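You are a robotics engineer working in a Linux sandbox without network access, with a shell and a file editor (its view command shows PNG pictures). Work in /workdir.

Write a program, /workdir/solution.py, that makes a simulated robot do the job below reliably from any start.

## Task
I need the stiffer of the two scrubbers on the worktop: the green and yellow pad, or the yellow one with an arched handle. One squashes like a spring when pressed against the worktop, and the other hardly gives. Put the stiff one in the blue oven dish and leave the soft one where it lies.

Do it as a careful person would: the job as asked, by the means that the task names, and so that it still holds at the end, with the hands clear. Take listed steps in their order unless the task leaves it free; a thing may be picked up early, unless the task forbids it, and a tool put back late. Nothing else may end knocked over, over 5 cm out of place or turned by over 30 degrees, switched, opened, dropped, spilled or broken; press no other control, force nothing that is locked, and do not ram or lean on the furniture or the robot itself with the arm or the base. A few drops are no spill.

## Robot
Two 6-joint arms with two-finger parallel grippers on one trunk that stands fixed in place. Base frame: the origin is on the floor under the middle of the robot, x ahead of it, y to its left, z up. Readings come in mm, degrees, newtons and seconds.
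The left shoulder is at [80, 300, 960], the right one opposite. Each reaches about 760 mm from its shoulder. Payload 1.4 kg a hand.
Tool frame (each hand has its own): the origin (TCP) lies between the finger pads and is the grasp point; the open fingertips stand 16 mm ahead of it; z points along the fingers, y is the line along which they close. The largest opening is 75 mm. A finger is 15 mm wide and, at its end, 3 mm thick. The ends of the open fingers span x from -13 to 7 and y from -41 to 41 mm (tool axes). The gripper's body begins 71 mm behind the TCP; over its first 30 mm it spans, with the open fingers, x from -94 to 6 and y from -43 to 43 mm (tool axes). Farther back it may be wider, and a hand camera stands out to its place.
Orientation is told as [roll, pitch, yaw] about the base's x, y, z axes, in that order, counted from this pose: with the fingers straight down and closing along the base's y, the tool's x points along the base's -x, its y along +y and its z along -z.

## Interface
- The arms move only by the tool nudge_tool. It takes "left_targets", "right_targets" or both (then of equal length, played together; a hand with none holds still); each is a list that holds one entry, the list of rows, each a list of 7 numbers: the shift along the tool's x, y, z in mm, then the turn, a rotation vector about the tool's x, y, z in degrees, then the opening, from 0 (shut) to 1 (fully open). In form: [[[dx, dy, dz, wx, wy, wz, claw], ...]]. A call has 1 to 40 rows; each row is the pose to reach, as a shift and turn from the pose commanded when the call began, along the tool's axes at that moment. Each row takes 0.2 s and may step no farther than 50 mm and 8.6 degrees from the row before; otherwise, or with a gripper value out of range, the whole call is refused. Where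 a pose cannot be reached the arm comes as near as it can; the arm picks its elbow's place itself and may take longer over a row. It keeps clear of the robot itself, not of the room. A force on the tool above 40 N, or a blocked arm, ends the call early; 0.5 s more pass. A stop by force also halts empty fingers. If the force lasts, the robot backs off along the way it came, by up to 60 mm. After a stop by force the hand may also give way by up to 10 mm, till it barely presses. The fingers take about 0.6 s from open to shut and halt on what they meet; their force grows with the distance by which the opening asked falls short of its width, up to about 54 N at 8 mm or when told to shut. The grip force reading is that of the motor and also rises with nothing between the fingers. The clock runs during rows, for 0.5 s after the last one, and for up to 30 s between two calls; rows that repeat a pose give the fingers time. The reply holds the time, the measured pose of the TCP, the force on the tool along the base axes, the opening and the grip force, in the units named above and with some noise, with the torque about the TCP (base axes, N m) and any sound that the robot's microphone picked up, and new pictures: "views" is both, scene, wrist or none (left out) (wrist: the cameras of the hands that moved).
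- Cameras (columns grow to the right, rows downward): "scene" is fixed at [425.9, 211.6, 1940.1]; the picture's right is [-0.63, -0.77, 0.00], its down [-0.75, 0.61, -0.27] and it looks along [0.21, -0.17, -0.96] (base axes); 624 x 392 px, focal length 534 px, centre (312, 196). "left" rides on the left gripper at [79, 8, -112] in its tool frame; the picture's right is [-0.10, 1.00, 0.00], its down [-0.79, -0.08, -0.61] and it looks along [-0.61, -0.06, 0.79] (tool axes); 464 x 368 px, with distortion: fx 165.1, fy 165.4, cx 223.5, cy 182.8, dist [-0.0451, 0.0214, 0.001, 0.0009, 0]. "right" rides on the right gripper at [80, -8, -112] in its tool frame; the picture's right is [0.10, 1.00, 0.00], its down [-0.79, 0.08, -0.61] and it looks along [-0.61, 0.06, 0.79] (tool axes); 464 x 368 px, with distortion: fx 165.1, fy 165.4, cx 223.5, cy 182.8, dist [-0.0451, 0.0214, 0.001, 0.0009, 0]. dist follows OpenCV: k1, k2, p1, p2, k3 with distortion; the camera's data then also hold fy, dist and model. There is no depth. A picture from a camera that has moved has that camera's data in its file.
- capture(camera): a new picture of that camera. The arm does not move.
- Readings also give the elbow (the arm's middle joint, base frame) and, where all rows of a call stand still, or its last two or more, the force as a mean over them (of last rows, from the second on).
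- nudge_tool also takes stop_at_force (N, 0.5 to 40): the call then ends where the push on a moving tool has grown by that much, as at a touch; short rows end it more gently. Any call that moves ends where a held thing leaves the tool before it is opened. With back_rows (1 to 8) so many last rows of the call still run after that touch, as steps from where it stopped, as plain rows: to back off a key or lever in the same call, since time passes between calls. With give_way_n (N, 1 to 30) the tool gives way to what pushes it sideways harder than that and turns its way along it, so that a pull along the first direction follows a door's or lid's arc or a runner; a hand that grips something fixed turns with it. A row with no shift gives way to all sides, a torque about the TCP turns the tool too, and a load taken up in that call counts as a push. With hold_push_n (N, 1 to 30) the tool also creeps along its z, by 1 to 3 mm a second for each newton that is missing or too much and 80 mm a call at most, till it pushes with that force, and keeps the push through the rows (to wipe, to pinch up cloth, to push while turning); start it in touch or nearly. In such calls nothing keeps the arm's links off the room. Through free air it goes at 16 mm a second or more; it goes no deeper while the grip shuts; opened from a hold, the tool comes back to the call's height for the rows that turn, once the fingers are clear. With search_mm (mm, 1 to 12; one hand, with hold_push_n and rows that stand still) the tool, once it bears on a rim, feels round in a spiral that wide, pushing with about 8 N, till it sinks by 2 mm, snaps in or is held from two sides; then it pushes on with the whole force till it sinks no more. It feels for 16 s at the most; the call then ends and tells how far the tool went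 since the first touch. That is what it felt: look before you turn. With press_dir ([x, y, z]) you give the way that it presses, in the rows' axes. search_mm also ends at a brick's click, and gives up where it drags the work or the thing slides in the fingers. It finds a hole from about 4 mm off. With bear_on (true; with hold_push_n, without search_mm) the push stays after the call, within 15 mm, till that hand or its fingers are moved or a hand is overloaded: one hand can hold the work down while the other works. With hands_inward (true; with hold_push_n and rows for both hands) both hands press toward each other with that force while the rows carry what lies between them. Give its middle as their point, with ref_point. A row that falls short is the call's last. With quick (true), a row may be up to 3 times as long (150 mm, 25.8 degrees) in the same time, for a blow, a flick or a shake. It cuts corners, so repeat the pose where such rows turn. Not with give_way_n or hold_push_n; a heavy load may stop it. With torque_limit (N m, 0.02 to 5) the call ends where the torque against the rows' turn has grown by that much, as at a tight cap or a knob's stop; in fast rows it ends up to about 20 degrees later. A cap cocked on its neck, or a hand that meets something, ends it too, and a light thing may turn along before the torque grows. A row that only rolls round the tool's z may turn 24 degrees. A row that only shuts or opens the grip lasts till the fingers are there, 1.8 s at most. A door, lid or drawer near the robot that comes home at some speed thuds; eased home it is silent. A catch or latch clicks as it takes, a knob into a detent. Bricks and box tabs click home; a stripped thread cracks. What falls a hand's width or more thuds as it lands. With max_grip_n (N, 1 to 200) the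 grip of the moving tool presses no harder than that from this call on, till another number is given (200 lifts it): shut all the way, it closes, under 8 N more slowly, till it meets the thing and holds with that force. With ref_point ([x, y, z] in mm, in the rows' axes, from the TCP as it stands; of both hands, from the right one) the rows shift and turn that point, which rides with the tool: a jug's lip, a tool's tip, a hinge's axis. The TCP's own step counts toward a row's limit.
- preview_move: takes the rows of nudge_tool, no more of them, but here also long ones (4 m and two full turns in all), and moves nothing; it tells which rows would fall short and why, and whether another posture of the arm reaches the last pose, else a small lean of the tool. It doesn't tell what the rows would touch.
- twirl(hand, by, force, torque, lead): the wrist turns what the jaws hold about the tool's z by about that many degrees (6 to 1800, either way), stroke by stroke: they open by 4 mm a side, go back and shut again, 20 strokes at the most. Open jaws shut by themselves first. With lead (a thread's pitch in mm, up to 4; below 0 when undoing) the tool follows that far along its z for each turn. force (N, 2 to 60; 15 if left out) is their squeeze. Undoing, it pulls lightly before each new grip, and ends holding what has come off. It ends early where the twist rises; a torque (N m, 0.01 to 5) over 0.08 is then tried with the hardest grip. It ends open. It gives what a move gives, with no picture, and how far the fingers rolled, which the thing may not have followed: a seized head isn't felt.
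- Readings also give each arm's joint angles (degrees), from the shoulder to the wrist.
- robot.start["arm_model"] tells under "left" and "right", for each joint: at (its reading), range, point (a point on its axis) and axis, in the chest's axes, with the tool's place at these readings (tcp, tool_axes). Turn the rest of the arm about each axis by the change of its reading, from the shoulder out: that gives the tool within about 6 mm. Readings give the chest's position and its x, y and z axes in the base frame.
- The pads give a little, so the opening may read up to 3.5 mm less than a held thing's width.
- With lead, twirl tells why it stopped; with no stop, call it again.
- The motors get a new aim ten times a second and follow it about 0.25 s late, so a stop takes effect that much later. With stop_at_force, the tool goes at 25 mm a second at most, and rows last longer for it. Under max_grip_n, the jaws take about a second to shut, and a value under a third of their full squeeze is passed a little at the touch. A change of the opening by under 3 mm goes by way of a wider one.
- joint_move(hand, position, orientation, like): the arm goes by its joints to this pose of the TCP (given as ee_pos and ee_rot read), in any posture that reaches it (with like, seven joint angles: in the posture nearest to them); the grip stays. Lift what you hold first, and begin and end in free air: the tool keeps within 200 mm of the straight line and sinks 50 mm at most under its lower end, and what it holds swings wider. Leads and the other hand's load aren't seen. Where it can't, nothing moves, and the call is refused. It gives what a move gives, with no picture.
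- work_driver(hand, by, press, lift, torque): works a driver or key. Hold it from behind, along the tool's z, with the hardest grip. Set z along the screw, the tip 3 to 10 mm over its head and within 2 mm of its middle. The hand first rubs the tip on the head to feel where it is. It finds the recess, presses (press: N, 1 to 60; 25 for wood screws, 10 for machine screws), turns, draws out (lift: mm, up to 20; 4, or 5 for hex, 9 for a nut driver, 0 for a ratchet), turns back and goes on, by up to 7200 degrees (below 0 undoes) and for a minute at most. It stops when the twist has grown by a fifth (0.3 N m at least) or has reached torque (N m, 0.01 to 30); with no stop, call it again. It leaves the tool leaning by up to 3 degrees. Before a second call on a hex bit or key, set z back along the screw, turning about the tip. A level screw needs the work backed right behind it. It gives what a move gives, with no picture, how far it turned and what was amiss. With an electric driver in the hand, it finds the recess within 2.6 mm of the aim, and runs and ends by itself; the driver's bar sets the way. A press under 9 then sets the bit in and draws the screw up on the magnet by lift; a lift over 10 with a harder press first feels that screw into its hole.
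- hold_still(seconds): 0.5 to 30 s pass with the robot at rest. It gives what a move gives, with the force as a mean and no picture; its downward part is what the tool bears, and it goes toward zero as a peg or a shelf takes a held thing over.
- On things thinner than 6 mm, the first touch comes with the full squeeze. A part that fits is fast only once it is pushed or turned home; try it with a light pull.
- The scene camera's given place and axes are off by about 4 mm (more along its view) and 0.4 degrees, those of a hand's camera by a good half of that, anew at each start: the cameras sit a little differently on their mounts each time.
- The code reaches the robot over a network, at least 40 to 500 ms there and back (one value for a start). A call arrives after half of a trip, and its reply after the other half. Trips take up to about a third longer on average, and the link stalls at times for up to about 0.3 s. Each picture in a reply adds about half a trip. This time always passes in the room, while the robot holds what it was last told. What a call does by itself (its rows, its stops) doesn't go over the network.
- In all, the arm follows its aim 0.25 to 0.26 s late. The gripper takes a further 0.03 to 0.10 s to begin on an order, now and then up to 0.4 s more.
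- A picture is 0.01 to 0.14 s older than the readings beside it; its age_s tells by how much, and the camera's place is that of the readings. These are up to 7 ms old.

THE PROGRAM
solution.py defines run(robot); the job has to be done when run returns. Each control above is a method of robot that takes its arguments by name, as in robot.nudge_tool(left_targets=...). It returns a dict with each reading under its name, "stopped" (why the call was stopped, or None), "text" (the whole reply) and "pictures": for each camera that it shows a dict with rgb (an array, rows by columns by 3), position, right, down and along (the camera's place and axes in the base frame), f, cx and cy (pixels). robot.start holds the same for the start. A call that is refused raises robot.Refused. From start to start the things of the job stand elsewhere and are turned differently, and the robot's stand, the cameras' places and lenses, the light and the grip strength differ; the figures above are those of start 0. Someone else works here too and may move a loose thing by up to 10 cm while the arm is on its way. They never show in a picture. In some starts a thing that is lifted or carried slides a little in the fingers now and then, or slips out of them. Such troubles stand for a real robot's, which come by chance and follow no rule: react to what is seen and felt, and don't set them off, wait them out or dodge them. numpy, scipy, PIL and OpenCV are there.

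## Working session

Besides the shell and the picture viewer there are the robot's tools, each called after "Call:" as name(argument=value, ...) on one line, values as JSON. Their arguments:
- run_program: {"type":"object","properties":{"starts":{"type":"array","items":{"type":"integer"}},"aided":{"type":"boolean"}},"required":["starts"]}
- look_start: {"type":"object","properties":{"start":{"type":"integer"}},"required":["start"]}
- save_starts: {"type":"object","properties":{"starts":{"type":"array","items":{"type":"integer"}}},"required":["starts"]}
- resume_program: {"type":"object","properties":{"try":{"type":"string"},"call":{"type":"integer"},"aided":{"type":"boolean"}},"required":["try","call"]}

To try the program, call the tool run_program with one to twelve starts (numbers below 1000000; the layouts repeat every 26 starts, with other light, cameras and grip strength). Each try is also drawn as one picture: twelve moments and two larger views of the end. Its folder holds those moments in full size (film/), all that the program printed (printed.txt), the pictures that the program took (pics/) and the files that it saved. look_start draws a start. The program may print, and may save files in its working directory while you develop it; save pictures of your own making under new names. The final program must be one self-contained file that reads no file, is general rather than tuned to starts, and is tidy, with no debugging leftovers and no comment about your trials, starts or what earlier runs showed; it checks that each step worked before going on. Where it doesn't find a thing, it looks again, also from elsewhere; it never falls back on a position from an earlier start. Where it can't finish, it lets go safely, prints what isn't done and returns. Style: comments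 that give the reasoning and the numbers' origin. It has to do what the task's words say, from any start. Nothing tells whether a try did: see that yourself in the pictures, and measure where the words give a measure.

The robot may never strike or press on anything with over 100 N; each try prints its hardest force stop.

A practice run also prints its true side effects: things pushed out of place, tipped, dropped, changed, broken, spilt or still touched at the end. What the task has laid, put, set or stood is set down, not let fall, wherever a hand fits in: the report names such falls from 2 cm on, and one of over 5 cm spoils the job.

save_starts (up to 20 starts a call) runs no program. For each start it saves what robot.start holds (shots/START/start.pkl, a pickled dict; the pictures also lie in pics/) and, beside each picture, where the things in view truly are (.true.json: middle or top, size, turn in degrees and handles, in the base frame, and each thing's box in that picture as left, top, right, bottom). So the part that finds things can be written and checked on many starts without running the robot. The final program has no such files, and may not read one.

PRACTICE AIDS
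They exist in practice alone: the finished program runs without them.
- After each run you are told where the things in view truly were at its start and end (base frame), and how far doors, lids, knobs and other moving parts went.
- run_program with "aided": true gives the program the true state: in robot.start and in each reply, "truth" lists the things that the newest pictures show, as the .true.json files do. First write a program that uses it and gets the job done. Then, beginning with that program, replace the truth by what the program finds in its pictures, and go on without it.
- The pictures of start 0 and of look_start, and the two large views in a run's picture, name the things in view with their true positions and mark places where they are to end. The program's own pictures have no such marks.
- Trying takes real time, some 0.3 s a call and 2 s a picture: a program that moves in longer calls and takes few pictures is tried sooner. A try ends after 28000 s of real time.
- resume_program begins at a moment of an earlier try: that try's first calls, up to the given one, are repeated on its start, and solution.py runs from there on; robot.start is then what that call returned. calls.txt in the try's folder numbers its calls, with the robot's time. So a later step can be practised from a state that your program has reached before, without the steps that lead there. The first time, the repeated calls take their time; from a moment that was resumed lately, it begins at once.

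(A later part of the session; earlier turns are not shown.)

View /workdir/dev/a.png

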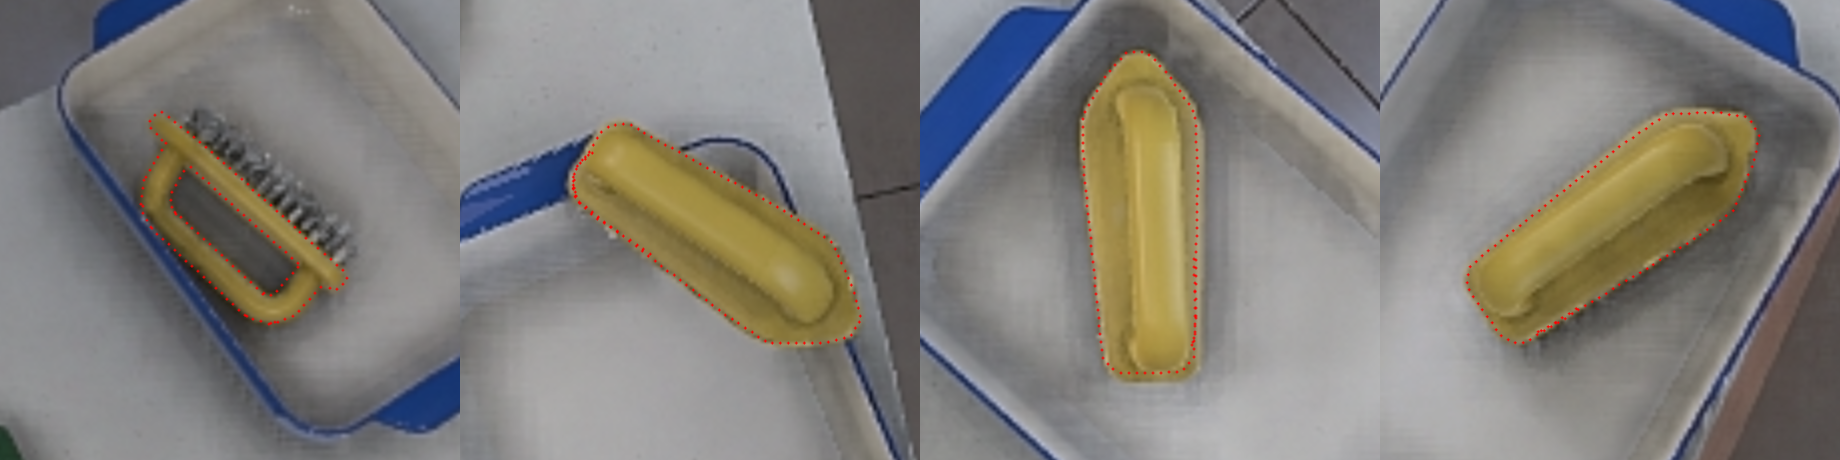

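```bash
cd /workdir && ls && wc -l src/* && cat dev/build.sh && cat src/1_geometry.py src/2_things.py src/3_kinematics.py
```

```text
dev
pics
runs
shots
solution.py
src
start0
  120 src/1_geometry.py
   76 src/2_things.py
   91 src/3_kinematics.py
  221 src/4_vision.py
  101 src/5_room.py
  247 src/6_plans.py
  129 src/7_arm.py
  256 src/8_job.py
   16 src/9_dev.py
 1257 total
#!/bin/sh
cd /workdir
if [ "$1" = final ]; then cat src/[1-8]*.py | grep -v '#DEV' > solution.py; else cat src/[1-9]*.py > solution.py; fi
python3 -c "import ast;ast.parse(open('/workdir/solution.py').read())" && wc -l solution.py
"""Find the stiffer of two scrubbers by pressing, and set it down in the oven dish.

The scene camera finds the pad, the brush and the dish by their coloured outlines.
The scrubbers are pressed against the worktop to see how far they sink. The stiff
one is gripped under the hand camera's guidance and carried to the dish, by way of
a free spot on the worktop where no single arm reaches both.

Units are mm, degrees and newtons. A pose is a 4 x 4 matrix in the base frame.
"""
import copy
import itertools
from dataclasses import dataclass

import cv2
import numpy as np
from scipy import ndimage
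from scipy.spatial.transform import Rotation

WORKTOP_Z = 910.0  # height of the kitchen's worktop
UP = np.array([0.0, 0.0, 1.0])
HANDS = ("left", "right")


class Unfinished(Exception):
    """The job cannot go on."""


class Setback(Exception):
    """A step failed its check; the job goes on from a fresh look."""


# ---------------------------------------------------------------- geometry

def turn(axes, *angles):
    """Rotation matrices for turns about moving axes; the angles may be arrays."""
    angles = np.stack(np.broadcast_arrays(*angles), -1)
    matrices = Rotation.from_euler(axes, angles.reshape(-1, len(axes)), degrees=True)
    return matrices.as_matrix().reshape(angles.shape[:-1] + (3, 3))


def make_pose(position=(0, 0, 0), rotation=np.eye(3)):
    shape = np.broadcast_shapes(np.shape(position)[:-1], np.shape(rotation)[:-2])
    pose = np.zeros(shape + (4, 4))
    pose[..., :3, :3], pose[..., :3, 3], pose[..., 3, 3] = rotation, position, 1
    return pose


def place(pose, points):
    """Points given in a pose's frame, in the frame that the pose is given in."""
    return points @ np.swapaxes(pose[..., :3, :3], -1, -2) + pose[..., None, :3, 3]


def shifted(pose, shift):
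    return make_pose(pose[..., :3, 3] + shift, pose[..., :3, :3])


def about(pivot, spin, shift=0):
    """A turn by a rotation vector about a point, then a shift."""
    rotation = Rotation.from_rotvec(spin, degrees=True).as_matrix()
    return make_pose(pivot + shift - rotation @ pivot, rotation)


def difference(a, b):
    """Shift and rotation vector that lead from pose a to pose b, in a's axes."""
    step = np.linalg.inv(a) @ b
    return step[:3, 3], Rotation.from_matrix(step[:3, :3]).as_rotvec(degrees=True)


def apart(a, b):
    """Distance and angle between two poses."""
    return tuple(np.linalg.norm(part) for part in difference(a, b))


def between(a, b, shares):
    """Poses at the given shares of the straight way from a to b."""
    shift, spin = (np.multiply.outer(shares, part) for part in difference(a, b))
    return a @ make_pose(shift, Rotation.from_rotvec(spin, degrees=True).as_matrix())


def trace(poses, step=12.0, angle=4.0):
    """Poses close together along straight ways through the given ones."""
    path = [poses[0]]
    for a, b in zip(poses, poses[1:]):
        distance, turned = apart(a, b)
        count = int(max(distance / step, turned / angle)) + 1
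        path.extend(between(a, b, np.arange(1, count + 1) / count))


def yaw_of(pose):
    return np.degrees(np.arctan2(pose[1, 0], pose[0, 0]))


def grid(*axes):
    """All combinations of the values, one array for each axis."""
    return [values.ravel() for values in np.meshgrid(*axes, indexing="ij")]


def box_distance(points, middle, half, corner=0.0):
    """Signed distance from a box or rectangle with rounded corners."""
    out = np.abs(points - middle) - half + corner
    return np.linalg.norm(np.maximum(out, 0), axis=-1) + np.minimum(out.max(-1), 0) - corner


def rounded_outline(half_x, half_y, corner, z):
    angles = np.radians([90 * side + a for side in range(4) for a in (1, 30, 60, 89)])
    way = np.c_[np.cos(angles), np.sin(angles)]
    flat = np.sign(way) * [half_x - corner, half_y - corner] + corner * way
    return np.c_[flat, np.full(len(flat), z)]


# The tool with its fingers straight down: orientations are told from here.
FINGERS_DOWN = np.diag([-1.0, 1.0, -1.0])


def leaning(heading, lean, roll=0):
    """Tool axes with the fingers leant from straight down toward a heading."""
    return turn("ZYZ", heading, np.negative(lean), np.negative(roll)) @ FINGERS_DOWN


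# ---------------------------------------------------------------- the things
# Each thing's frame lies under its middle, with x along its length. The sizes
# are those of the things themselves, measured from their outlines.

@dataclass(eq=False)
class Thing:
    name: str
    colour: str       # the colour by which it is found
    pieces: list      # convex clouds of points that together make its coloured part
    boxes: list       # (middle, half size) of the room that it takes
    hull: np.ndarray  # points on its outside, to keep it clear of others when carried
    symmetry: int     # the turn after which it looks the same


def brush_model():
    """A pointed plate on 25 mm bristles, under a loop of oval section, 26 x 18 mm."""
    half = np.array([[-80, 14], [-77.7, 19], [-72.6, 23], [19, 29.4], [48, 29.3], [69.5, 15], [80, 4.6]])
    edge = np.r_[half, half[::-1] * [1, -1]]
    bevel = edge * [0.978, 0.96]
    plate = np.vstack([np.c_[ring, np.full(len(ring), z)]
                       for ring, z in ((bevel, 24.4), (edge, 27), (edge, 33.7), (bevel, 36))])
    loop = np.array([[-64.7, 34], [-64.7, 62], [-60.4, 70.3], [-51, 75], [30.5, 75],
                     [41, 71.7], [48.8, 60.7], [54, 34]])
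    ways = np.diff(loop, axis=0)
    ways /= np.linalg.norm(ways, axis=1, keepdims=True)
    ways = np.r_[ways[:1], ways[1:] + ways[:-1], ways[-1:]]
    ways /= np.linalg.norm(ways, axis=1, keepdims=True)
    around = np.arange(12) * np.pi / 6
    wide, thick = 13.2 * np.cos(around), 9 * np.sin(around)
    rings = [np.c_[x - dz * thick, wide, z + dx * thick] for (x, z), (dx, dz) in zip(loop, ways)]
    rim = np.vstack([np.linspace(a, b, int(np.hypot(*(b - a)) / 24) + 1, endpoint=False)
                     for a, b in zip(edge, np.roll(edge, -1, 0))])
    hull = np.r_[np.c_[rim * 0.94, np.zeros(len(rim))], np.c_[rim, np.full(len(rim), 30)],
                 np.vstack(rings[1:-1])[::3]]
    return Thing("brush", "yellow", [plate] + [np.r_[a, b] for a, b in zip(rings, rings[1:])],
                 [((0, 0, 19), (81, 31, 19)), ((-6, 0, 61), (68, 14, 23))], hull, 360)


def pad_model():
    """A 90 x 60 x 32 mm block whose top 8 mm are green."""
    def outline(z):
        return rounded_outline(45, 30, 6, z)
    return Thing("pad", "green", [np.r_[outline(24), outline(32)]],
                 [((0, 0, 16), (45, 30, 16))], np.r_[outline(0), outline(32)], 180)


DISH_RIM = np.array([150.0, 110.0])   # half sizes, outside
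DISH_FLOOR = np.array([128.0, 88.0])  # half sizes of the flat floor inside
DISH_HEIGHT, DISH_FLOOR_HEIGHT = 60.0, 6.0


def dish_model():
    """A tapered tub with a flat handle at each end; its boxes are the handles."""
    tub = np.r_[rounded_outline(*DISH_RIM, 35, DISH_HEIGHT - 1),
                rounded_outline(*(DISH_FLOOR + 7), 25, 0)]
    handle = np.array([[x, y * side, z] for x, y in ((149, 65), (170, 47), (175, 35))
                       for side in (1, -1) for z in (52, 59)])
    return Thing("dish", "blue", [tub, handle, handle * [-1, 1, 1]],
                 [((162 * end, 0, 55), (14, 62, 5)) for end in (1, -1)], tub, 180)


BRUSH, PAD, DISH = brush_model(), pad_model(), dish_model()


def standing(x, y, yaw, z=WORKTOP_Z):
    return make_pose(np.stack(np.broadcast_arrays(x, y, z), -1), turn("Z", yaw))


def inside_dish(dish, points):
    """How far base-frame points lie inside the dish's sloping wall."""
    local = place(np.linalg.inv(dish), points)
    share = np.clip((local[..., 2] - DISH_FLOOR_HEIGHT) / (DISH_HEIGHT - DISH_FLOOR_HEIGHT), 0, 1)
    flare = (DISH_RIM - DISH_FLOOR)[0] - 5  # the wall is 5 mm thick
    return flare * share - box_distance(local[..., :2], 0, DISH_FLOOR, 20)


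# ---------------------------------------------------------------- the arm's build
# Lengths and ranges are those of robot.start["arm_model"]. The six angles are the
# swing about the upright, the upper arm's lean, the elbow's bend, and the wrist's
# pitch, side bend and roll; the last four are zero where the arm runs straight.

ARM_BASE = {"left": np.array([60.0, 300.0, 960.0]), "right": np.array([60.0, -300.0, 960.0])}
SHOULDER_OFFSET, UPPER_ARM, FOREARM, WRIST_LINK = 20.0, 264.0, 252.2, 74.0
WRIST = np.array([-44.3, 0.0, -166.3])  # where the last two axes cross, in the tool frame
JOINT_LOW = np.array([-120, -88, 0, -74, -88, -118])
JOINT_HIGH = np.array([120, 118, 161, 101, 88, 118])
JOINT_SPRING = np.array([80, 80, 80, 10, 10, 10]) * 1000.0  # N mm/rad, from force against lag
FULL_OPENING = 75.0


def joints_for(hand, pose):
    """Joint angles for tool poses, elbow up; out of reach the elbow's bend is zero."""
    x, z = pose[..., :3, 0], pose[..., :3, 2]
    wrist = pose[..., :3, 3] + pose[..., :3, :3] @ WRIST - ARM_BASE[hand]
    swing = np.arctan2(wrist[..., 1], wrist[..., 0])
    out = np.stack([np.cos(swing), np.sin(swing), 0 * swing], -1)
    lean = np.arctan2((z * out).sum(-1), -z[..., 2])
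    side = np.arcsin(np.clip(np.cross(out, z)[..., 2], -1, 1))
    unrolled = -np.cos(lean)[..., None] * out - np.sin(lean)[..., None] * UP
    roll = np.arctan2((np.cross(unrolled, x) * z).sum(-1), (unrolled * x).sum(-1))
    ahead = np.hypot(wrist[..., 0], wrist[..., 1]) - SHOULDER_OFFSET - WRIST_LINK * np.sin(lean)
    above = wrist[..., 2] + WRIST_LINK * np.cos(lean)
    bend = np.arccos(np.clip((ahead ** 2 + above ** 2 - UPPER_ARM ** 2 - FOREARM ** 2)
                             / (2 * UPPER_ARM * FOREARM), -1, 1))
    upper = np.arctan2(ahead, above) - np.arctan2(FOREARM * np.sin(bend),
                                                  UPPER_ARM + FOREARM * np.cos(bend))
    return np.degrees(np.stack([swing, upper, bend, np.pi - lean - upper - bend, side, roll], -1))


def chain(hand, joints):
    """Shoulder, elbow, pitch joint and wrist for joint angles, and the tool's pose."""
    swing, upper, bend, pitch, side, roll = np.moveaxis(joints, -1, 0)
    points = [ARM_BASE[hand] + SHOULDER_OFFSET * turn("Z", swing)[..., 0]]
    slopes = (upper, upper + bend, upper + bend + pitch)
    for length, slope in zip((UPPER_ARM, FOREARM, WRIST_LINK), slopes):
        points.append(points[-1] + length * turn("ZY", swing, slope)[..., 2])
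    axes = turn("ZY", swing, slopes[2]) @ turn("XZ", -side, roll)
    return points, make_pose(points[-1] - axes @ WRIST, axes)


def pose_for(hand, joints):
    return chain(hand, joints)[1]


def slack(joints):
    """Degrees left before the first joint ends or the elbow is straight."""
    return np.minimum((joints - JOINT_LOW) / [1, 1, 2.5, 1, 1, 1], JOINT_HIGH - joints).min(-1)


def joint_give(hand, joints, force):
    """How far the joints' springs must be wound for the TCP to push with a force."""
    steps = pose_for(hand, joints + np.degrees(1e-4) * np.eye(6))[:, :3, 3]
    levers = (steps - pose_for(hand, joints)[:3, 3]) / 1e-4
    return np.degrees(levers @ force / JOINT_SPRING)


# Balls (x, z, radius) that fill one wedge-shaped finger, and (x, y, z, radius) for the
# base plate, the motors and the camera on its stalk, which hangs low when the tool leans.
FINGER_BALLS = np.array([[3, 12, 4], [-9, 12, 4], [2, 0, 5], [-13, 0, 5], [1, -12, 6],
                         [-18, -12, 6], [-1, -26, 8], [-27, -26, 8], [-3, -43, 11],
                         [-40, -43, 11], [-8, -64, 16], [-48, -64, 16], [-84, -70, 14]], float)
HAND_BALLS = np.array([[x, y, -88, 19] for x in (-10, -44, -78) for y in (-27, 0, 27)]
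                      + [[-44, 0, -125, 34], [-85, 0, -114, 18], [-44, 0, -172, 45],
                         [15, 0, -133, 9], [50, 0, -133, 10], [92, 0, -128, 22]], float)


def hand_balls(pose, opening):
    x, z, radius = FINGER_BALLS.T
    balls = np.vstack([np.c_[x, side * (opening / 2 + radius - 1), z, radius] for side in (1, -1)]
                      + [HAND_BALLS])
    middles = place(pose, balls[:, :3])
    return np.concatenate([middles, np.broadcast_to(balls[:, 3:], middles[..., :1].shape)], -1)


def arm_balls(hand, pose, opening):
    """Balls (x, y, z, radius) round the hand and the forearm at tool poses."""
    joints = joints_for(hand, pose)
    _, elbow, pitch_joint, wrist = chain(hand, joints)[0]
    # The side bend's motor stands 60 mm out from the wrist, on its upper side.
    upward = -turn("ZY", joints[..., 0], joints[..., 1:4].sum(-1))[..., 0]
    middles = np.stack([pitch_joint + share * (elbow - pitch_joint)
                        for share in np.linspace(0, 1, 6)] + [wrist + 60 * upward], -2)
    # The forearm is cranked, so its balls are wider than its 60 mm tube.
    links = np.concatenate([middles, np.full(middles[..., :1].shape, 48.0)], -1)
    return np.concatenate([hand_balls(pose, opening), links], -2)
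```

```bash
cd /workdir && cat src/4_vision.py src/5_room.py
```

```text
# ---------------------------------------------------------------- seeing

# A colour is the share by which its channels exceed the others. Each level is half
# of what the thing reaches, so that a blurred edge is cut at its middle.
COLOUR_LEVEL = {"yellow": 0.24, "green": 0.12, "blue": 0.25}
GOOD_MATCH = 0.62  # share of an outline that has to lie on an edge of its colour

# How far a thing may be from where a fit starts: turns about x, y, z, then shifts.
ON_WORKTOP = np.array([0.01, 0.01, 20, 60, 60, 0.01])
FALLEN = np.array([10, 10, 10, 30, 30, 12])
HAND_ERROR = np.array([3.5, 3.5, 3.5, 8, 8, 8])  # the hand is not quite where it is read


class View:
    """A picture with its camera; the robot's balls tell which pixels it hides."""

    def __init__(self, picture, balls=None):
        rgb = np.asarray(picture["rgb"], np.float32)
        # The bright, pale pixels are worktop and walls: take their colour cast out.
        top = rgb.max(-1)
        pale = (top >= np.median(top)) & (top < 250) & (rgb.min(-1) > 0.75 * top)
        cast = np.median(rgb[pale], axis=0) if pale.any() else np.ones(3)
        self.rgb = (rgb * cast.mean() / cast).astype(np.float32)
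        self.shape = self.rgb.shape[:2]
        self.eye = np.asarray(picture["position"], float)
        self.axes = np.array([picture[axis] for axis in ("right", "down", "along")], float)
        self.focal = np.array([picture["f"], picture.get("fy", picture["f"])])
        self.centre = np.array([picture["cx"], picture["cy"]]) - 0.5  # pixel middles
        self.bend = np.asarray(picture.get("dist", np.zeros(5)), float)
        self.fields = {}
        hidden = np.zeros(self.shape, np.uint8)
        for ball in () if balls is None else balls:
            depth = (ball[:3] - self.eye) @ self.axes[2]
            if depth > ball[3] + 20:
                middle = np.round(self.pixels(ball[:3])).astype(int)
                cv2.circle(hidden, middle, int(self.focal[0] * ball[3] / depth) + 5, 1, -1)
        self.hidden = hidden > 0

    def pixels(self, points):
        seen = (points - self.eye) @ self.axes.T
        depth = np.maximum(seen[..., 2], 5)
        x, y = (np.clip(seen[..., k] / depth, -3, 3) for k in (0, 1))
        k1, k2, p1, p2, k3 = self.bend
        r2 = x * x + y * y
        gain = 1 + r2 * (k1 + r2 * (k2 + r2 * k3))
        bent = [x * gain + 2 * p1 * x * y + p2 * (r2 + 2 * x * x),
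                y * gain + 2 * p2 * x * y + p1 * (r2 + 2 * y * y)]
        return np.stack(bent, -1) * self.focal + self.centre

    def on_level(self, pixel, z):
        """The point at height z that a pixel shows, or None if its ray misses."""
        flat = (np.asarray(pixel, float) - self.centre) / self.focal
        flat = cv2.undistortPoints(flat.reshape(1, 1, 2), np.eye(3), self.bend).ravel()
        ray = np.r_[flat, 1] @ self.axes
        reach = (z - self.eye[2]) / min(ray[2], -1e-6)
        return self.eye + reach * ray if 0 < reach < 2500 else None

    def sample(self, image, pixels, outside):
        return ndimage.map_coordinates(image, np.moveaxis(pixels[..., ::-1], -1, 0),
                                       order=1, cval=outside)

    def field(self, colour):
        """A colour's mask, the signed distance from its edge, and where the robot or dish hides it."""
        if colour not in self.fields:
            red, green, blue = np.moveaxis(self.rgb, -1, 0)
            excess = {"yellow": np.minimum(red, green) - blue,
                      "green": green - np.maximum(red, blue),
                      "blue": blue - np.maximum(red, green)}[colour]
            tint = excess / (self.rgb.max(-1) + 12)
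            if colour == "blue":  # the rim is a line under a pixel wide: count it threefold
                tint += 2 * cv2.morphologyEx(tint, cv2.MORPH_TOPHAT, np.ones((4, 4)))
            fine = (cv2.resize(tint, None, fx=2, fy=2) > COLOUR_LEVEL[colour]).astype(np.uint8)
            signed = (cv2.distanceTransform(1 - fine, cv2.DIST_L2, 5)
                      - cv2.distanceTransform(fine, cv2.DIST_L2, 5) + fine - 0.5)
            distance = cv2.resize(np.clip(signed / 2, -50, 50).astype(np.float32),
                                  self.shape[::-1], interpolation=cv2.INTER_AREA)
            mask = tint > COLOUR_LEVEL[colour]
            hidden = self.hidden if colour == "blue" else self.hidden | self.field("blue")[0]
            unknown = ndimage.binary_dilation(hidden & ~mask, iterations=2)
            self.fields[colour] = mask, distance, unknown.astype(np.float32)
        return self.fields[colour]

    def outline(self, thing, pose):
        """Points of a thing on its outline, in its own frame, with outward pixel normals."""
        hulls = []
        for piece in thing.pieces:
            flat = self.pixels(place(pose, piece))
            order = cv2.convexHull(flat.astype(np.float32), returnPoints=False)[:, 0]
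            hulls.append((piece[order], flat[order], np.roll(flat[order], -1, 0) - flat[order]))
        points, normals = [], []
        for own, (corners, flat, sides) in enumerate(hulls):
            lengths = np.linalg.norm(sides, axis=1) + 1e-9
            ends = np.cumsum(lengths)
            along = np.arange(0.5, ends[-1], max(2.0, ends[-1] / 200))  # every other pixel
            side = np.searchsorted(ends, along)
            share = 1 - ((ends[side] - along) / lengths[side])[:, None]
            normal = (sides[:, ::-1] * [1, -1] / lengths[:, None])[side]
            beyond = flat[side] + share * sides[side] + 0.7 * normal
            free = np.ones(len(side), bool)
            for other, (_, starts, ways) in enumerate(hulls):
                if other != own:
                    off = beyond[:, None] - starts
                    free &= (ways[:, 0] * off[..., 1] < ways[:, 1] * off[..., 0]).any(1)
            spots = corners[side] * (1 - share) + np.roll(corners, -1, 0)[side] * share
            points.append(spots[free])
            normals.append(normal[free])
        return np.vstack(points), np.vstack(normals)

    def slide(self, thing, pose, span):
        """The pixel shift that best lays an outline on its colour, and how well."""
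        points, normals = self.outline(thing, pose)
        flat = self.pixels(place(pose, points))
        if len(flat) < 10:
            return np.zeros(2), 0.0
        inner, outer = (np.round(flat + way * normals).astype(int) for way in (-1.5, 2.5))
        low = np.minimum(inner.min(0), outer.min(0))
        size = np.minimum(np.maximum(inner.max(0), outer.max(0)) - low + 1, 1200)
        stencil = np.zeros(size[::-1], np.float32)
        for spots, sign in ((inner, 1), (outer, -1)):
            np.add.at(stencil, tuple(np.minimum(spots - low, size - 1).T[::-1]), sign / len(flat))
        soft = cv2.GaussianBlur(self.field(thing.colour)[0].astype(np.float32), (0, 0), 1.5)
        window = cv2.warpAffine(soft, np.c_[np.eye(2), span - low], size + 2 * span)
        scores = cv2.matchTemplate(window, stencil, cv2.TM_CCORR)
        _, best, _, where = cv2.minMaxLoc(scores)
        return np.array(where, float) - span, best

    def fit(self, thing, guess, spread, pivot, span):
        """Turn a thing about pivot and shift it till its outline lies on its colour.

        Gives the pose and the share of the outline that matches. A turn or shift
        by its spread costs as much as a pixel's misfit at one point.
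        """
        _, distance, unknown = self.field(thing.colour)

        def moved(change):
            return about(pivot, change[:3], change[3:]) @ guess

        def linear(change):
            points, _ = self.outline(thing, moved(change))
            placed = place(moved(change), points)
            flat = self.pixels(placed)
            rates = [(self.pixels(place(moved(change + 0.1 * unit), points)) - flat) / 0.1
                     for unit in np.eye(6)]
            # An edge is uncertain by a pixel, and by a millimetre of the thing's shape.
            blur = np.maximum(1, self.focal[0] / np.maximum((placed - self.eye) @ self.axes[2], 20))
            return flat, np.stack(rates, -1), self.sample(unknown, flat, 1) < 0.01, blur

        stiffness = np.diag(spread ** -2.0)
        shift, score = self.slide(thing, guess, span)
        if score <= 0:
            return guess, 0.0
        flat, rates, _, _ = linear(np.zeros(6))
        rates = rates.reshape(-1, 6)
        change = np.linalg.solve(rates.T @ rates / len(flat) + stiffness,
                                 rates.T @ np.tile(shift, len(flat)) / len(flat))
        for tolerance in (12, 9, 6, 4, 3, 2.5, 2, 1.5, 1.2, 1, 1):  # in blurs; beyond: outliers
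            flat, rates, known, blur = linear(change)
            misfit = self.sample(distance, flat, 0) / blur
            uphill = np.stack([self.sample(distance, flat + half, 0)
                               - self.sample(distance, flat - half, 0) for half in np.eye(2) / 2], -1)
            weights = 0.3 * known / (1 + (misfit / tolerance) ** 2) ** 2  # neighbours share errors
            slopes = np.einsum("ni,nij->nj", uphill, rates) / blur[:, None]
            change -= np.linalg.solve((slopes.T * weights) @ slopes + stiffness,
                                      slopes.T @ (weights * misfit) + stiffness @ change)
        flat, _, known, blur = linear(change)
        match = np.exp(-(self.sample(distance, flat, 0) / blur / 2) ** 2)[known].sum()
        return moved(change), match / max(known.sum(), 0.45 * len(flat), 30)

    def close_fit(self, thing, guess, pivot):
        """Fit a thing near a hand, where it may have been turned or tipped by the jaws."""
        best = (guess, 0.0)
        for spin in np.r_[[[0, 0, 0]], np.eye(3), -np.eye(3)] * 16:
            pose, _ = self.fit(thing, about(pivot, guess[:3, :3] @ spin) @ guess, HAND_ERROR, pivot, 40)
            pose, match = self.fit(thing, pose, HAND_ERROR, pivot, 1)
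            if match > best[1] + 0.03:
                best = pose, match
            if match > 0.88:
                break
        return best

    def search(self, thing, spread=ON_WORKTOP):
        """Where in this picture a thing stands, or None."""
        mask = self.field(thing.colour)[0]
        body = np.vstack(thing.pieces)
        cores = cv2.morphologyEx(mask.astype(np.uint8), cv2.MORPH_OPEN, np.ones((3, 3)))
        _, _, stats, middles = cv2.connectedComponentsWithStats(cores)
        trials = []
        for blob in 1 + np.argsort(-stats[1:, cv2.CC_STAT_AREA])[:3]:
            spot = self.on_level(middles[blob], WORKTOP_Z + body[:, 2].mean())
            if spot is None:
                continue
            # A blob may be just one end of the thing, so it is sought that far around.
            depth = max((spot - self.eye) @ self.axes[2], 100)
            span = int(min(1.2 * self.focal[0] * body[:, 0].max() / depth, 150))
            for yaw in range(0, thing.symmetry, 6):
                shift, score = self.slide(thing, standing(spot[0], spot[1], yaw), span)
                there = self.on_level(middles[blob] + shift, spot[2])
                if there is not None:
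                    trials.append((score, standing(there[0], there[1], yaw)))
        trials.sort(key=lambda trial: -trial[0])
        fits = [self.fit(thing, guess, spread, guess[:3, 3], 12) for _, guess in trials[:8]]
        pose, match = max(fits, key=lambda fit: fit[1], default=(None, 0))
        return pose, match

    def search_fallen(self, thing, rough):
        """A thing's pose in any posture, from where it roughly is when taken to stand."""
        body = np.vstack(thing.pieces).mean(0)
        middle = place(rough, body[None])[0]
        axes = turn("ZYX", *grid(yaw_of(rough) + np.array([-12, 0, 12, 168, 180, 192]),
                                 [-25, 0, 25], np.arange(-135, 136, 22.5)))
        trials = []
        for rotation, raised in itertools.product(axes, (0, 45)):  # on the worktop, or on the rim
            z = WORKTOP_Z + raised - ((thing.hull - body) @ rotation[2]).min()
            guess = make_pose(self.on_level(self.pixels(middle), z) - rotation @ body, rotation)
            trials.append((self.slide(thing, guess, 20)[1], guess))
        trials.sort(key=lambda trial: -trial[0])
        fits = [self.fit(thing, guess, FALLEN, middle, 20) for _, guess in trials[:24]]
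        self.fits = sorted(fits, key=lambda fit: -fit[1]) #DEV
        return max(fits, key=lambda fit: fit[1])


# ---------------------------------------------------------------- the room

CELL = 5.0
MAP_X, MAP_Y = np.arange(280, 1000, CELL), np.arange(-700, 700, CELL)  # all the arms can reach
CLUTTER_HEIGHT = 110.0  # one picture gives no heights: take everything as tall as the jars


class Room:
    """The worktop's front edge, the job's things and the clutter round them."""

    def __init__(self, view, poses):
        self.poses = dict(poses)
        self.cells = np.stack(np.meshgrid(MAP_X, MAP_Y, WORKTOP_Z, indexing="ij"), -1)[:, :, 0]
        pixels = view.pixels(self.cells)
        grey = cv2.GaussianBlur(view.rgb.mean(-1), (0, 0), 0.8) + 5
        ours = np.zeros(view.shape, np.uint8)
        for thing, pose in poses.items():
            outside = view.pixels(place(pose, np.vstack([thing.hull] + thing.pieces)))
            cv2.fillConvexPoly(ours, cv2.convexHull(np.round(outside).astype(np.int32)), 1)
        ours = ndimage.binary_dilation(ours, iterations=6)  # with their bristles and shadows
        known = view.sample((ours | view.hidden).astype(float), pixels, 1) < 0.5
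        self.edge = self.find_edge(view.sample(grey, pixels, 0), known)

        # Shadows are smooth slopes; things have sharp edges, or a colour.
        shade = np.log(grey)
        sharp = np.hypot(*np.gradient(shade - cv2.medianBlur(shade, 5))) > 0.012
        sharp &= np.hypot(*np.gradient(shade)) > 0.04
        sharp |= np.hypot(*np.gradient(shade)) > 0.1
        coloured = np.ptp(view.rgb, axis=-1) > 0.3 * grey
        busy = (view.sample((sharp | coloured).astype(float), pixels, 0) > 0.3) & known
        busy &= self.from_edge(self.cells) > 20
        busy |= ndimage.binary_closing(busy, iterations=2)
        labels, _ = ndimage.label(busy)
        busy &= (np.bincount(labels.ravel()) > 16)[labels]  # under 20 x 20 mm it is grain
        busy = ndimage.binary_fill_holes(busy) & known
        self.clutter = np.minimum(ndimage.distance_transform_edt(~busy) * CELL, 300)
        self.seen = view.sample(view.hidden.astype(float), pixels, 1) < 0.5

    def find_edge(self, grey, known):
        """The line x = a + b y at which the bright worktop ends toward the robot."""
        nearest = min(pose[0, 3] for pose in self.poses.values())
        bright = np.percentile(grey[known & (self.cells[..., 0] > nearest)], 30)
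        votes = np.where(known, np.clip(grey / bright, 0.6, 0.95) - 0.8, 0)
        rows, columns = np.indices(votes.shape)
        best = (-np.inf, None)
        for slope in np.arange(-0.2, 0.201, 0.01):
            sheared = ndimage.map_coordinates(votes, [rows + slope * MAP_Y / CELL, columns], order=1)
            step = ndimage.correlate1d(sheared.sum(1), [-1, -1, -2, -2, 0, 2, 2, 1, 1])
            step[MAP_X > nearest + 20] = -np.inf
            best = max(best, (step.max(), (MAP_X[step.argmax()], slope)))
        return best[1]

    def without(self, thing):
        """The room once a thing has been taken away."""
        room = copy.copy(self)
        room.poses = {other: pose for other, pose in self.poses.items() if other is not thing}
        return room

    def from_edge(self, points):
        return points[..., 0] - self.edge[0] - self.edge[1] * points[..., 1]

    def look_up(self, table, points):
        where = [(points[..., 0] - MAP_X[0]) / CELL, (points[..., 1] - MAP_Y[0]) / CELL]
        return ndimage.map_coordinates(table.astype(float), where, order=1, mode="nearest")

    def from_thing(self, thing, points):
        """Distance from one of the job's things; for the dish, from its wall and handles."""
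        local = place(np.linalg.inv(self.poses[thing]), points)
        distances = [box_distance(local, middle, np.array(half)) for middle, half in thing.boxes]
        if thing is DISH:
            wall = np.abs(inside_dish(self.poses[DISH], points) + 3) - 3
            over = local[..., 2] - DISH_HEIGHT
            distances.append(np.where(over > 0, np.hypot(np.maximum(wall, 0), over), wall))
        return np.min(distances, axis=0)

    def from_obstacles(self, points, without=()):
        """Distance from the clutter and the job's things."""
        over = np.maximum(points[..., 2] - WORKTOP_Z - CLUTTER_HEIGHT, 0)
        return np.min([np.hypot(self.look_up(self.clutter, points), over)]
                      + [self.from_thing(thing, points) for thing in self.poses
                         if thing not in without], axis=0)

    def from_worktop(self, points):
        return np.hypot(np.maximum(-self.from_edge(points), 0),
                        np.maximum(points[..., 2] - WORKTOP_Z, 0))

    def clearance(self, hand, poses, opening, target=None):
        """The gap between an arm and the room at each tool pose.

        The slim ends of the fingers may come near the target and the worktop, as they must.
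        The hand's camera guides it round the target, which is worth 10 mm.
        """
        balls = arm_balls(hand, poses, opening)
        points, radius = balls[..., :3], balls[..., 3]
        gaps = self.from_worktop(points)
        if target is not None:
            gaps = np.minimum(gaps, self.from_thing(target, points) + 10)
        gaps = np.where(radius < 9, np.inf, gaps)
        return (np.minimum(gaps, self.from_obstacles(points, [target])) - radius).min(-1)
```

```bash
cd /workdir && cat src/6_plans.py
```

```text
# ---------------------------------------------------------------- planning
# Most of the worktop lies beyond the reach of fingers that point straight down, so
# every grip and resting place is chosen from many by a cost: about 1 for each
# thing that makes it less sure, and infinite where it cannot be done.

LEAST_SLACK = 7.0   # degrees that a planned pose leaves for corrections
STAND_OFF = 60.0    # from here the hand looks before it closes in; the fingertips are clear
RELAY_COST = 2.0    # of setting down and gripping anew


@dataclass
class Holds:
    """Ways to hold a thing: tool poses in its frame, with their costs."""
    poses: np.ndarray
    costs: np.ndarray
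    widths: tuple   # openings that the gripper may read with a good hold
    twists: tuple   # turns that the closing jaws may give the thing
    release: float  # opening at which the thing is free


def holds_for(thing):
    if thing is BRUSH:
        # The fingers close across the handle's straight part and lean along it. Leant
        # across it by over 20 degrees, they would roll its oval section and hook the loop.
        along, end, lean, cant = grid([-42, -24, -8, 6, 18, 28], [0, 180], [0, 15, 27, 37, 45, 52, 58],
                                      [-20, -10, 0, 10, 20])
        costs = ((along + 8) / 40) ** 2 + (cant / 20) ** 2 + 0.5 * (lean / 50) ** 4
        height, widths, twists, release = 73, (20, 36), (0, -14, 14, -27, 27, -38, 38), 58
    else:
        # The pad fits the jaws only across its width; the tips stay over the worktop.
        along, end, lean, cant = grid([-20, 0, 20], [0, 180], [0, 15, 27, 37, 45], [-10, 0, 10])
        costs = (along / 30) ** 2 + (cant / 10) ** 2 + (lean / 50) ** 2
        height, widths, twists, release = 26, (15, 68), (0,), FULL_OPENING
    points = np.stack(np.broadcast_arrays(along, 0, height), -1)
    return Holds(make_pose(points, turn("X", cant) @ leaning(end, lean)), costs, widths, twists, release)


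def shortfall(value, wanted, least, most=2.0):
    """A cost that grows from 0 at the wanted value to its most at the least one allowed."""
    share = np.maximum(wanted - value, 0) / (wanted - least)
    return np.where(value < least, np.inf, most * share ** 2)


def outward(hand, pose):
    way = (pose[..., :3, 3] - ARM_BASE[hand]) * [1, 1, 0]
    return way / np.linalg.norm(way, axis=-1, keepdims=True)


def tool_costs(room, hand, tools, opening, lift, costs=0.0, without=None):
    """The cost of taking each tool pose and of rising from it by lift."""
    raised = shifted(tools, lift * (UP - 0.3 * outward(hand, tools)))
    costs = costs + shortfall(slack(joints_for(hand, tools)), 18, LEAST_SLACK)
    costs += shortfall(slack(joints_for(hand, raised)), 12, LEAST_SLACK - 2)
    able = np.isfinite(costs)
    if able.any():
        # The hand's place is uncertain by about 10 mm, so narrower gaps cost dear.
        costs[able] += shortfall(room.clearance(hand, tools[able], opening, without), 28, 4, most=5)
    return costs


def dish_rests(room, thing):
    """Resting poses on the dish's floor, and their costs."""
    dish = room.poses[DISH]
    rests = dish @ standing(*grid(np.arange(-60, 61, 20), np.arange(-36, 37, 12),
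                                  np.arange(0, 360, 12)), z=DISH_FLOOR_HEIGHT)
    costs = shortfall(inside_dish(dish, place(rests, thing.hull)).min(-1), 32, 12)
    return rests[np.isfinite(costs)], costs[np.isfinite(costs)]


def relay_rests(room, thing):
    """Resting poses on free worktop between the arms, and their costs."""
    rests = standing(*grid(np.arange(400, 701, 20), np.arange(-160, 161, 20), np.arange(0, 360, 15)))
    points = place(rests, thing.hull)
    costs = (shortfall(room.from_obstacles(points, [thing]).min(-1), 40, 15)
             + shortfall(room.from_edge(points).min(-1), 30, 0)
             + shortfall(room.from_edge(rests[:, :3, 3]), 80, 50))
    costs[room.look_up(room.seen, points).min(-1) < 0.5] = np.inf
    return rests[np.isfinite(costs)], costs[np.isfinite(costs)]


def stand_offs(hand, tool):
    """Poses above a grip in the plane of its jaws, ever more slanted toward the arm's base."""
    jaws = tool[:3, 1]
    along = np.cross(jaws, UP) / np.linalg.norm(np.cross(jaws, UP))
    back = -along * np.sign(along @ outward(hand, tool))
    return [shifted(tool, STAND_OFF * (UP - jaws * jaws[2] + slope * back)) for slope in (0.2, 0.5, 0.9)]


def approach(room, hand, tool, opening, target):
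    """The steepest stand-off from which the way to a tool pose is free and in reach, or None."""
    for start in stand_offs(hand, tool):
        way = trace([start, tool])
        gaps = room.clearance(hand, way, opening, target)
        if slack(joints_for(hand, way)).min() >= LEAST_SLACK - 1 and gaps.min() >= min(gaps[-1], 13) - 3:
            return start
    return None


def carry_way(room, hand, thing, hold, start, rest):
    """Poses over the start and over the rest between which a held thing clears all.

    It is carried as low as it can be, and over the worktop, in case it slips.
    """
    ends = room.from_obstacles(place(np.array([start, rest]), thing.hull), [thing]).min(-1)
    heights = ((30, 30), (30, 80), (55, 55), (55, 80), (85, 80), (135, 80), (135, 130))
    for (first, last), draw_in, draw_out in itertools.product(heights, (0, 0.3, 0.6), (0, 0.3)):
        way = [start, shifted(start, first * (UP - draw_in * outward(hand, start))),
               shifted(rest, last * (UP - draw_out * outward(hand, rest))), rest]
        poses = trace(way)
        if slack(joints_for(hand, poses @ hold)).min() < LEAST_SLACK - 3:
            continue
        gaps = room.from_obstacles(place(poses, thing.hull), [thing]).min(-1)
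        # Near its two ends the way may be as narrow as they are.
        to_ends = np.linalg.norm(poses[:, None, :3, 3] - [start[:3, 3], rest[:3, 3]], axis=-1)
        wanted = np.minimum((ends - 4 + 0.1 * to_ends).min(-1), 17)
        if ((gaps >= wanted).all()
                and room.from_edge(poses[:, :3, 3]).min() >= min(40, room.from_edge(start[:3, 3]) - 1)
                and room.without(thing).clearance(hand, poses @ hold, 30).min() >= 0):
            return way[1:3]
    return None


class Rests:
    """Everywhere that a thing may be set down, and what is left to do from there."""

    def __init__(self, room, thing):
        self.room, self.thing, self.holds = room, thing, holds_for(thing)
        in_dish, dish_costs = dish_rests(room, thing)
        on_top, top_costs = relay_rests(room, thing)
        onward = 12 + np.abs(on_top[:, 1, 3]) / 100  # failing all else, bring it toward the middle
        for hand in HANDS:
            ending = self.holds.costs + (dish_costs[:, None] + self.tool_costs(
                hand, in_dish, self.holds.poses, self.holds.release, 80)).min(0)
            usable = np.isfinite(ending)
            regrips = self.tool_costs(hand, on_top, self.holds.poses[usable], FULL_OPENING, 55)
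            onward = np.minimum(onward, (regrips + ending[usable]).min(1, initial=np.inf))
        self.poses = np.r_[in_dish, on_top]
        self.final = np.arange(len(self.poses)) < len(in_dish)
        self.costs = np.r_[dish_costs, top_costs + onward + RELAY_COST]

    def tool_costs(self, hand, rests, holds, opening, lift):
        return tool_costs(self.room.without(self.thing), hand, rests[:, None] @ holds, opening, lift)

    def costs_with(self, hand, holds):
        """The cost of each rest with each hold."""
        return self.costs[:, None] + np.vstack([
            self.tool_costs(hand, self.poses[self.final == final], holds, self.holds.release, lift)
            for final, lift in ((True, 80), (False, 30))])

    def route(self, hand, hold, start, index):
        """The Route of a held thing from start to one of the rests, or None."""
        rest = self.poses[index]
        way = carry_way(self.room, hand, self.thing, hold, start, rest)
        if way is None or approach(self.room.without(self.thing), hand, rest @ hold,
                                   self.holds.release, None) is None:
            return None
        return Route(*way, rest, self.final[index])

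    def best_route(self, hand, hold, start):
        costs = self.costs_with(hand, hold[None])[:, 0]
        routes = (self.route(hand, hold, start, index)
                  for index in np.argsort(costs)[:80] if np.isfinite(costs[index]))
        return next(filter(None, routes), None)


@dataclass
class Route:
    over_start: np.ndarray  # the thing's poses: lifted,
    over_rest: np.ndarray   # carried,
    rest: np.ndarray        # and set down
    final: bool             # whether that is in the dish


@dataclass
class Pick:
    hand: str
    grip: np.ndarray       # the tool's pose round the thing
    stand_off: np.ndarray  # where it closes in from
    hold: np.ndarray       # the tool in the thing's frame once the jaws have shut


def picks(rests):
    """Grips from which the thing can be brought on toward the dish, the surest first."""
    room, thing, holds = rests.room, rests.thing, rests.holds
    pose = room.poses[thing]
    pivots = make_pose(holds.poses[:, :3, 3] * [1, 1, 0])[:, None]
    twists = make_pose(rotation=turn("Z", holds.twists))
    starts = pose @ pivots @ twists @ np.linalg.inv(pivots)  # by hold and twist
    # A thing that swings against another as the jaws turn it rolls over instead.
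    gaps = room.from_obstacles(place(starts, thing.hull), [thing]).min(-1)
    twisting = (np.array(holds.twists) / 22) ** 2 + np.where(gaps < np.minimum(gaps[:, :1], 18), np.inf, 0)
    options = []
    for hand in HANDS:
        taking = tool_costs(room, hand, starts @ holds.poses[:, None], FULL_OPENING, 30,
                            holds.costs[:, None] + twisting, thing)
        usable = np.flatnonzero(np.isfinite(taking.min(1)))
        for index, costs in zip(usable, rests.costs_with(hand, holds.poses[usable]).T):
            start = starts[index, taking[index].argmin()]
            options.append((taking[index].min() + costs.min(), hand, holds.poses[index], start, costs))
    for cost, hand, hold, start, costs in sorted(options, key=lambda option: option[0]):
        stand_off = approach(room, hand, start @ hold, FULL_OPENING, thing)
        if stand_off is not None and any(rests.route(hand, hold, start, index) for index
                                         in np.argsort(costs)[:12] if np.isfinite(costs[index])):
            pick = Pick(hand, start @ hold, stand_off, hold)
            pick.cost, pick.hold, pick.start = cost, hold, start #DEV
            yield pick


FINGERTIP = np.array([0.0, 0.0, 17.0])  # of the shut fingers, in the tool frame


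def pad_touches(room):
    """Hands with poses at which their shut fingertips touch the pad's top, the surest first."""
    along, across, aside, lean, roll = grid([-22, 0, 22], [-12, 0, 12], [-24, -12, 0, 12, 24],
                                            np.arange(20, 63, 6), [-105, -90, -60, 0, 60, 90, 105])
    spots = place(room.poses[PAD], np.stack(np.broadcast_arrays(along, across, 32), -1))
    options = []
    for hand in HANDS:
        way = outward(hand, room.poses[PAD])
        axes = leaning(np.degrees(np.arctan2(way[1], way[0])) + aside, lean, roll)
        tools = make_pose(spots - axes @ FINGERTIP, axes)
        costs = (along / 30) ** 2 + (across / 12) ** 2 + (lean / 50) ** 2 + (roll / 150) ** 2
        costs += shortfall(slack(joints_for(hand, tools)), 18, LEAST_SLACK)
        # The hand has to stay clear when the pad squashes, by up to 20 of its 32 mm.
        costs = tool_costs(room, hand, shifted(tools, -20 * UP), 0, 70, costs, PAD)
        options += [(costs[k], hand, tools[k]) for k in np.argsort(costs)[:5] if np.isfinite(costs[k])]
    return [option[1:] for option in sorted(options, key=lambda option: option[0])]


def free_way(room, hand, start, goal, opening):
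    """Tool poses that take an empty hand over everything from start to goal, and if they do.

    The joints move evenly, which keeps each pose in reach; the shoulder lifts the arm on the way.
    """
    first, last = joints_for(hand, start), joints_for(hand, goal)
    wanted = min(25, room.clearance(hand, np.array([start, goal]), opening).min() - 3)
    lift = np.eye(6)[1]
    for rise, fall in sorted(itertools.product((0, 7, 14, 24), repeat=2), key=sum):
        corners = [first, first - rise * lift, last - fall * lift, last]
        joints = np.vstack([np.linspace(a, b, int(np.abs(b - a).max() / 1.5) + 2)
                            for a, b in zip(corners, corners[1:])])
        poses = pose_for(hand, joints)
        if room.clearance(hand, poses, opening).min() >= wanted:
            return poses, True
    return poses, False
```

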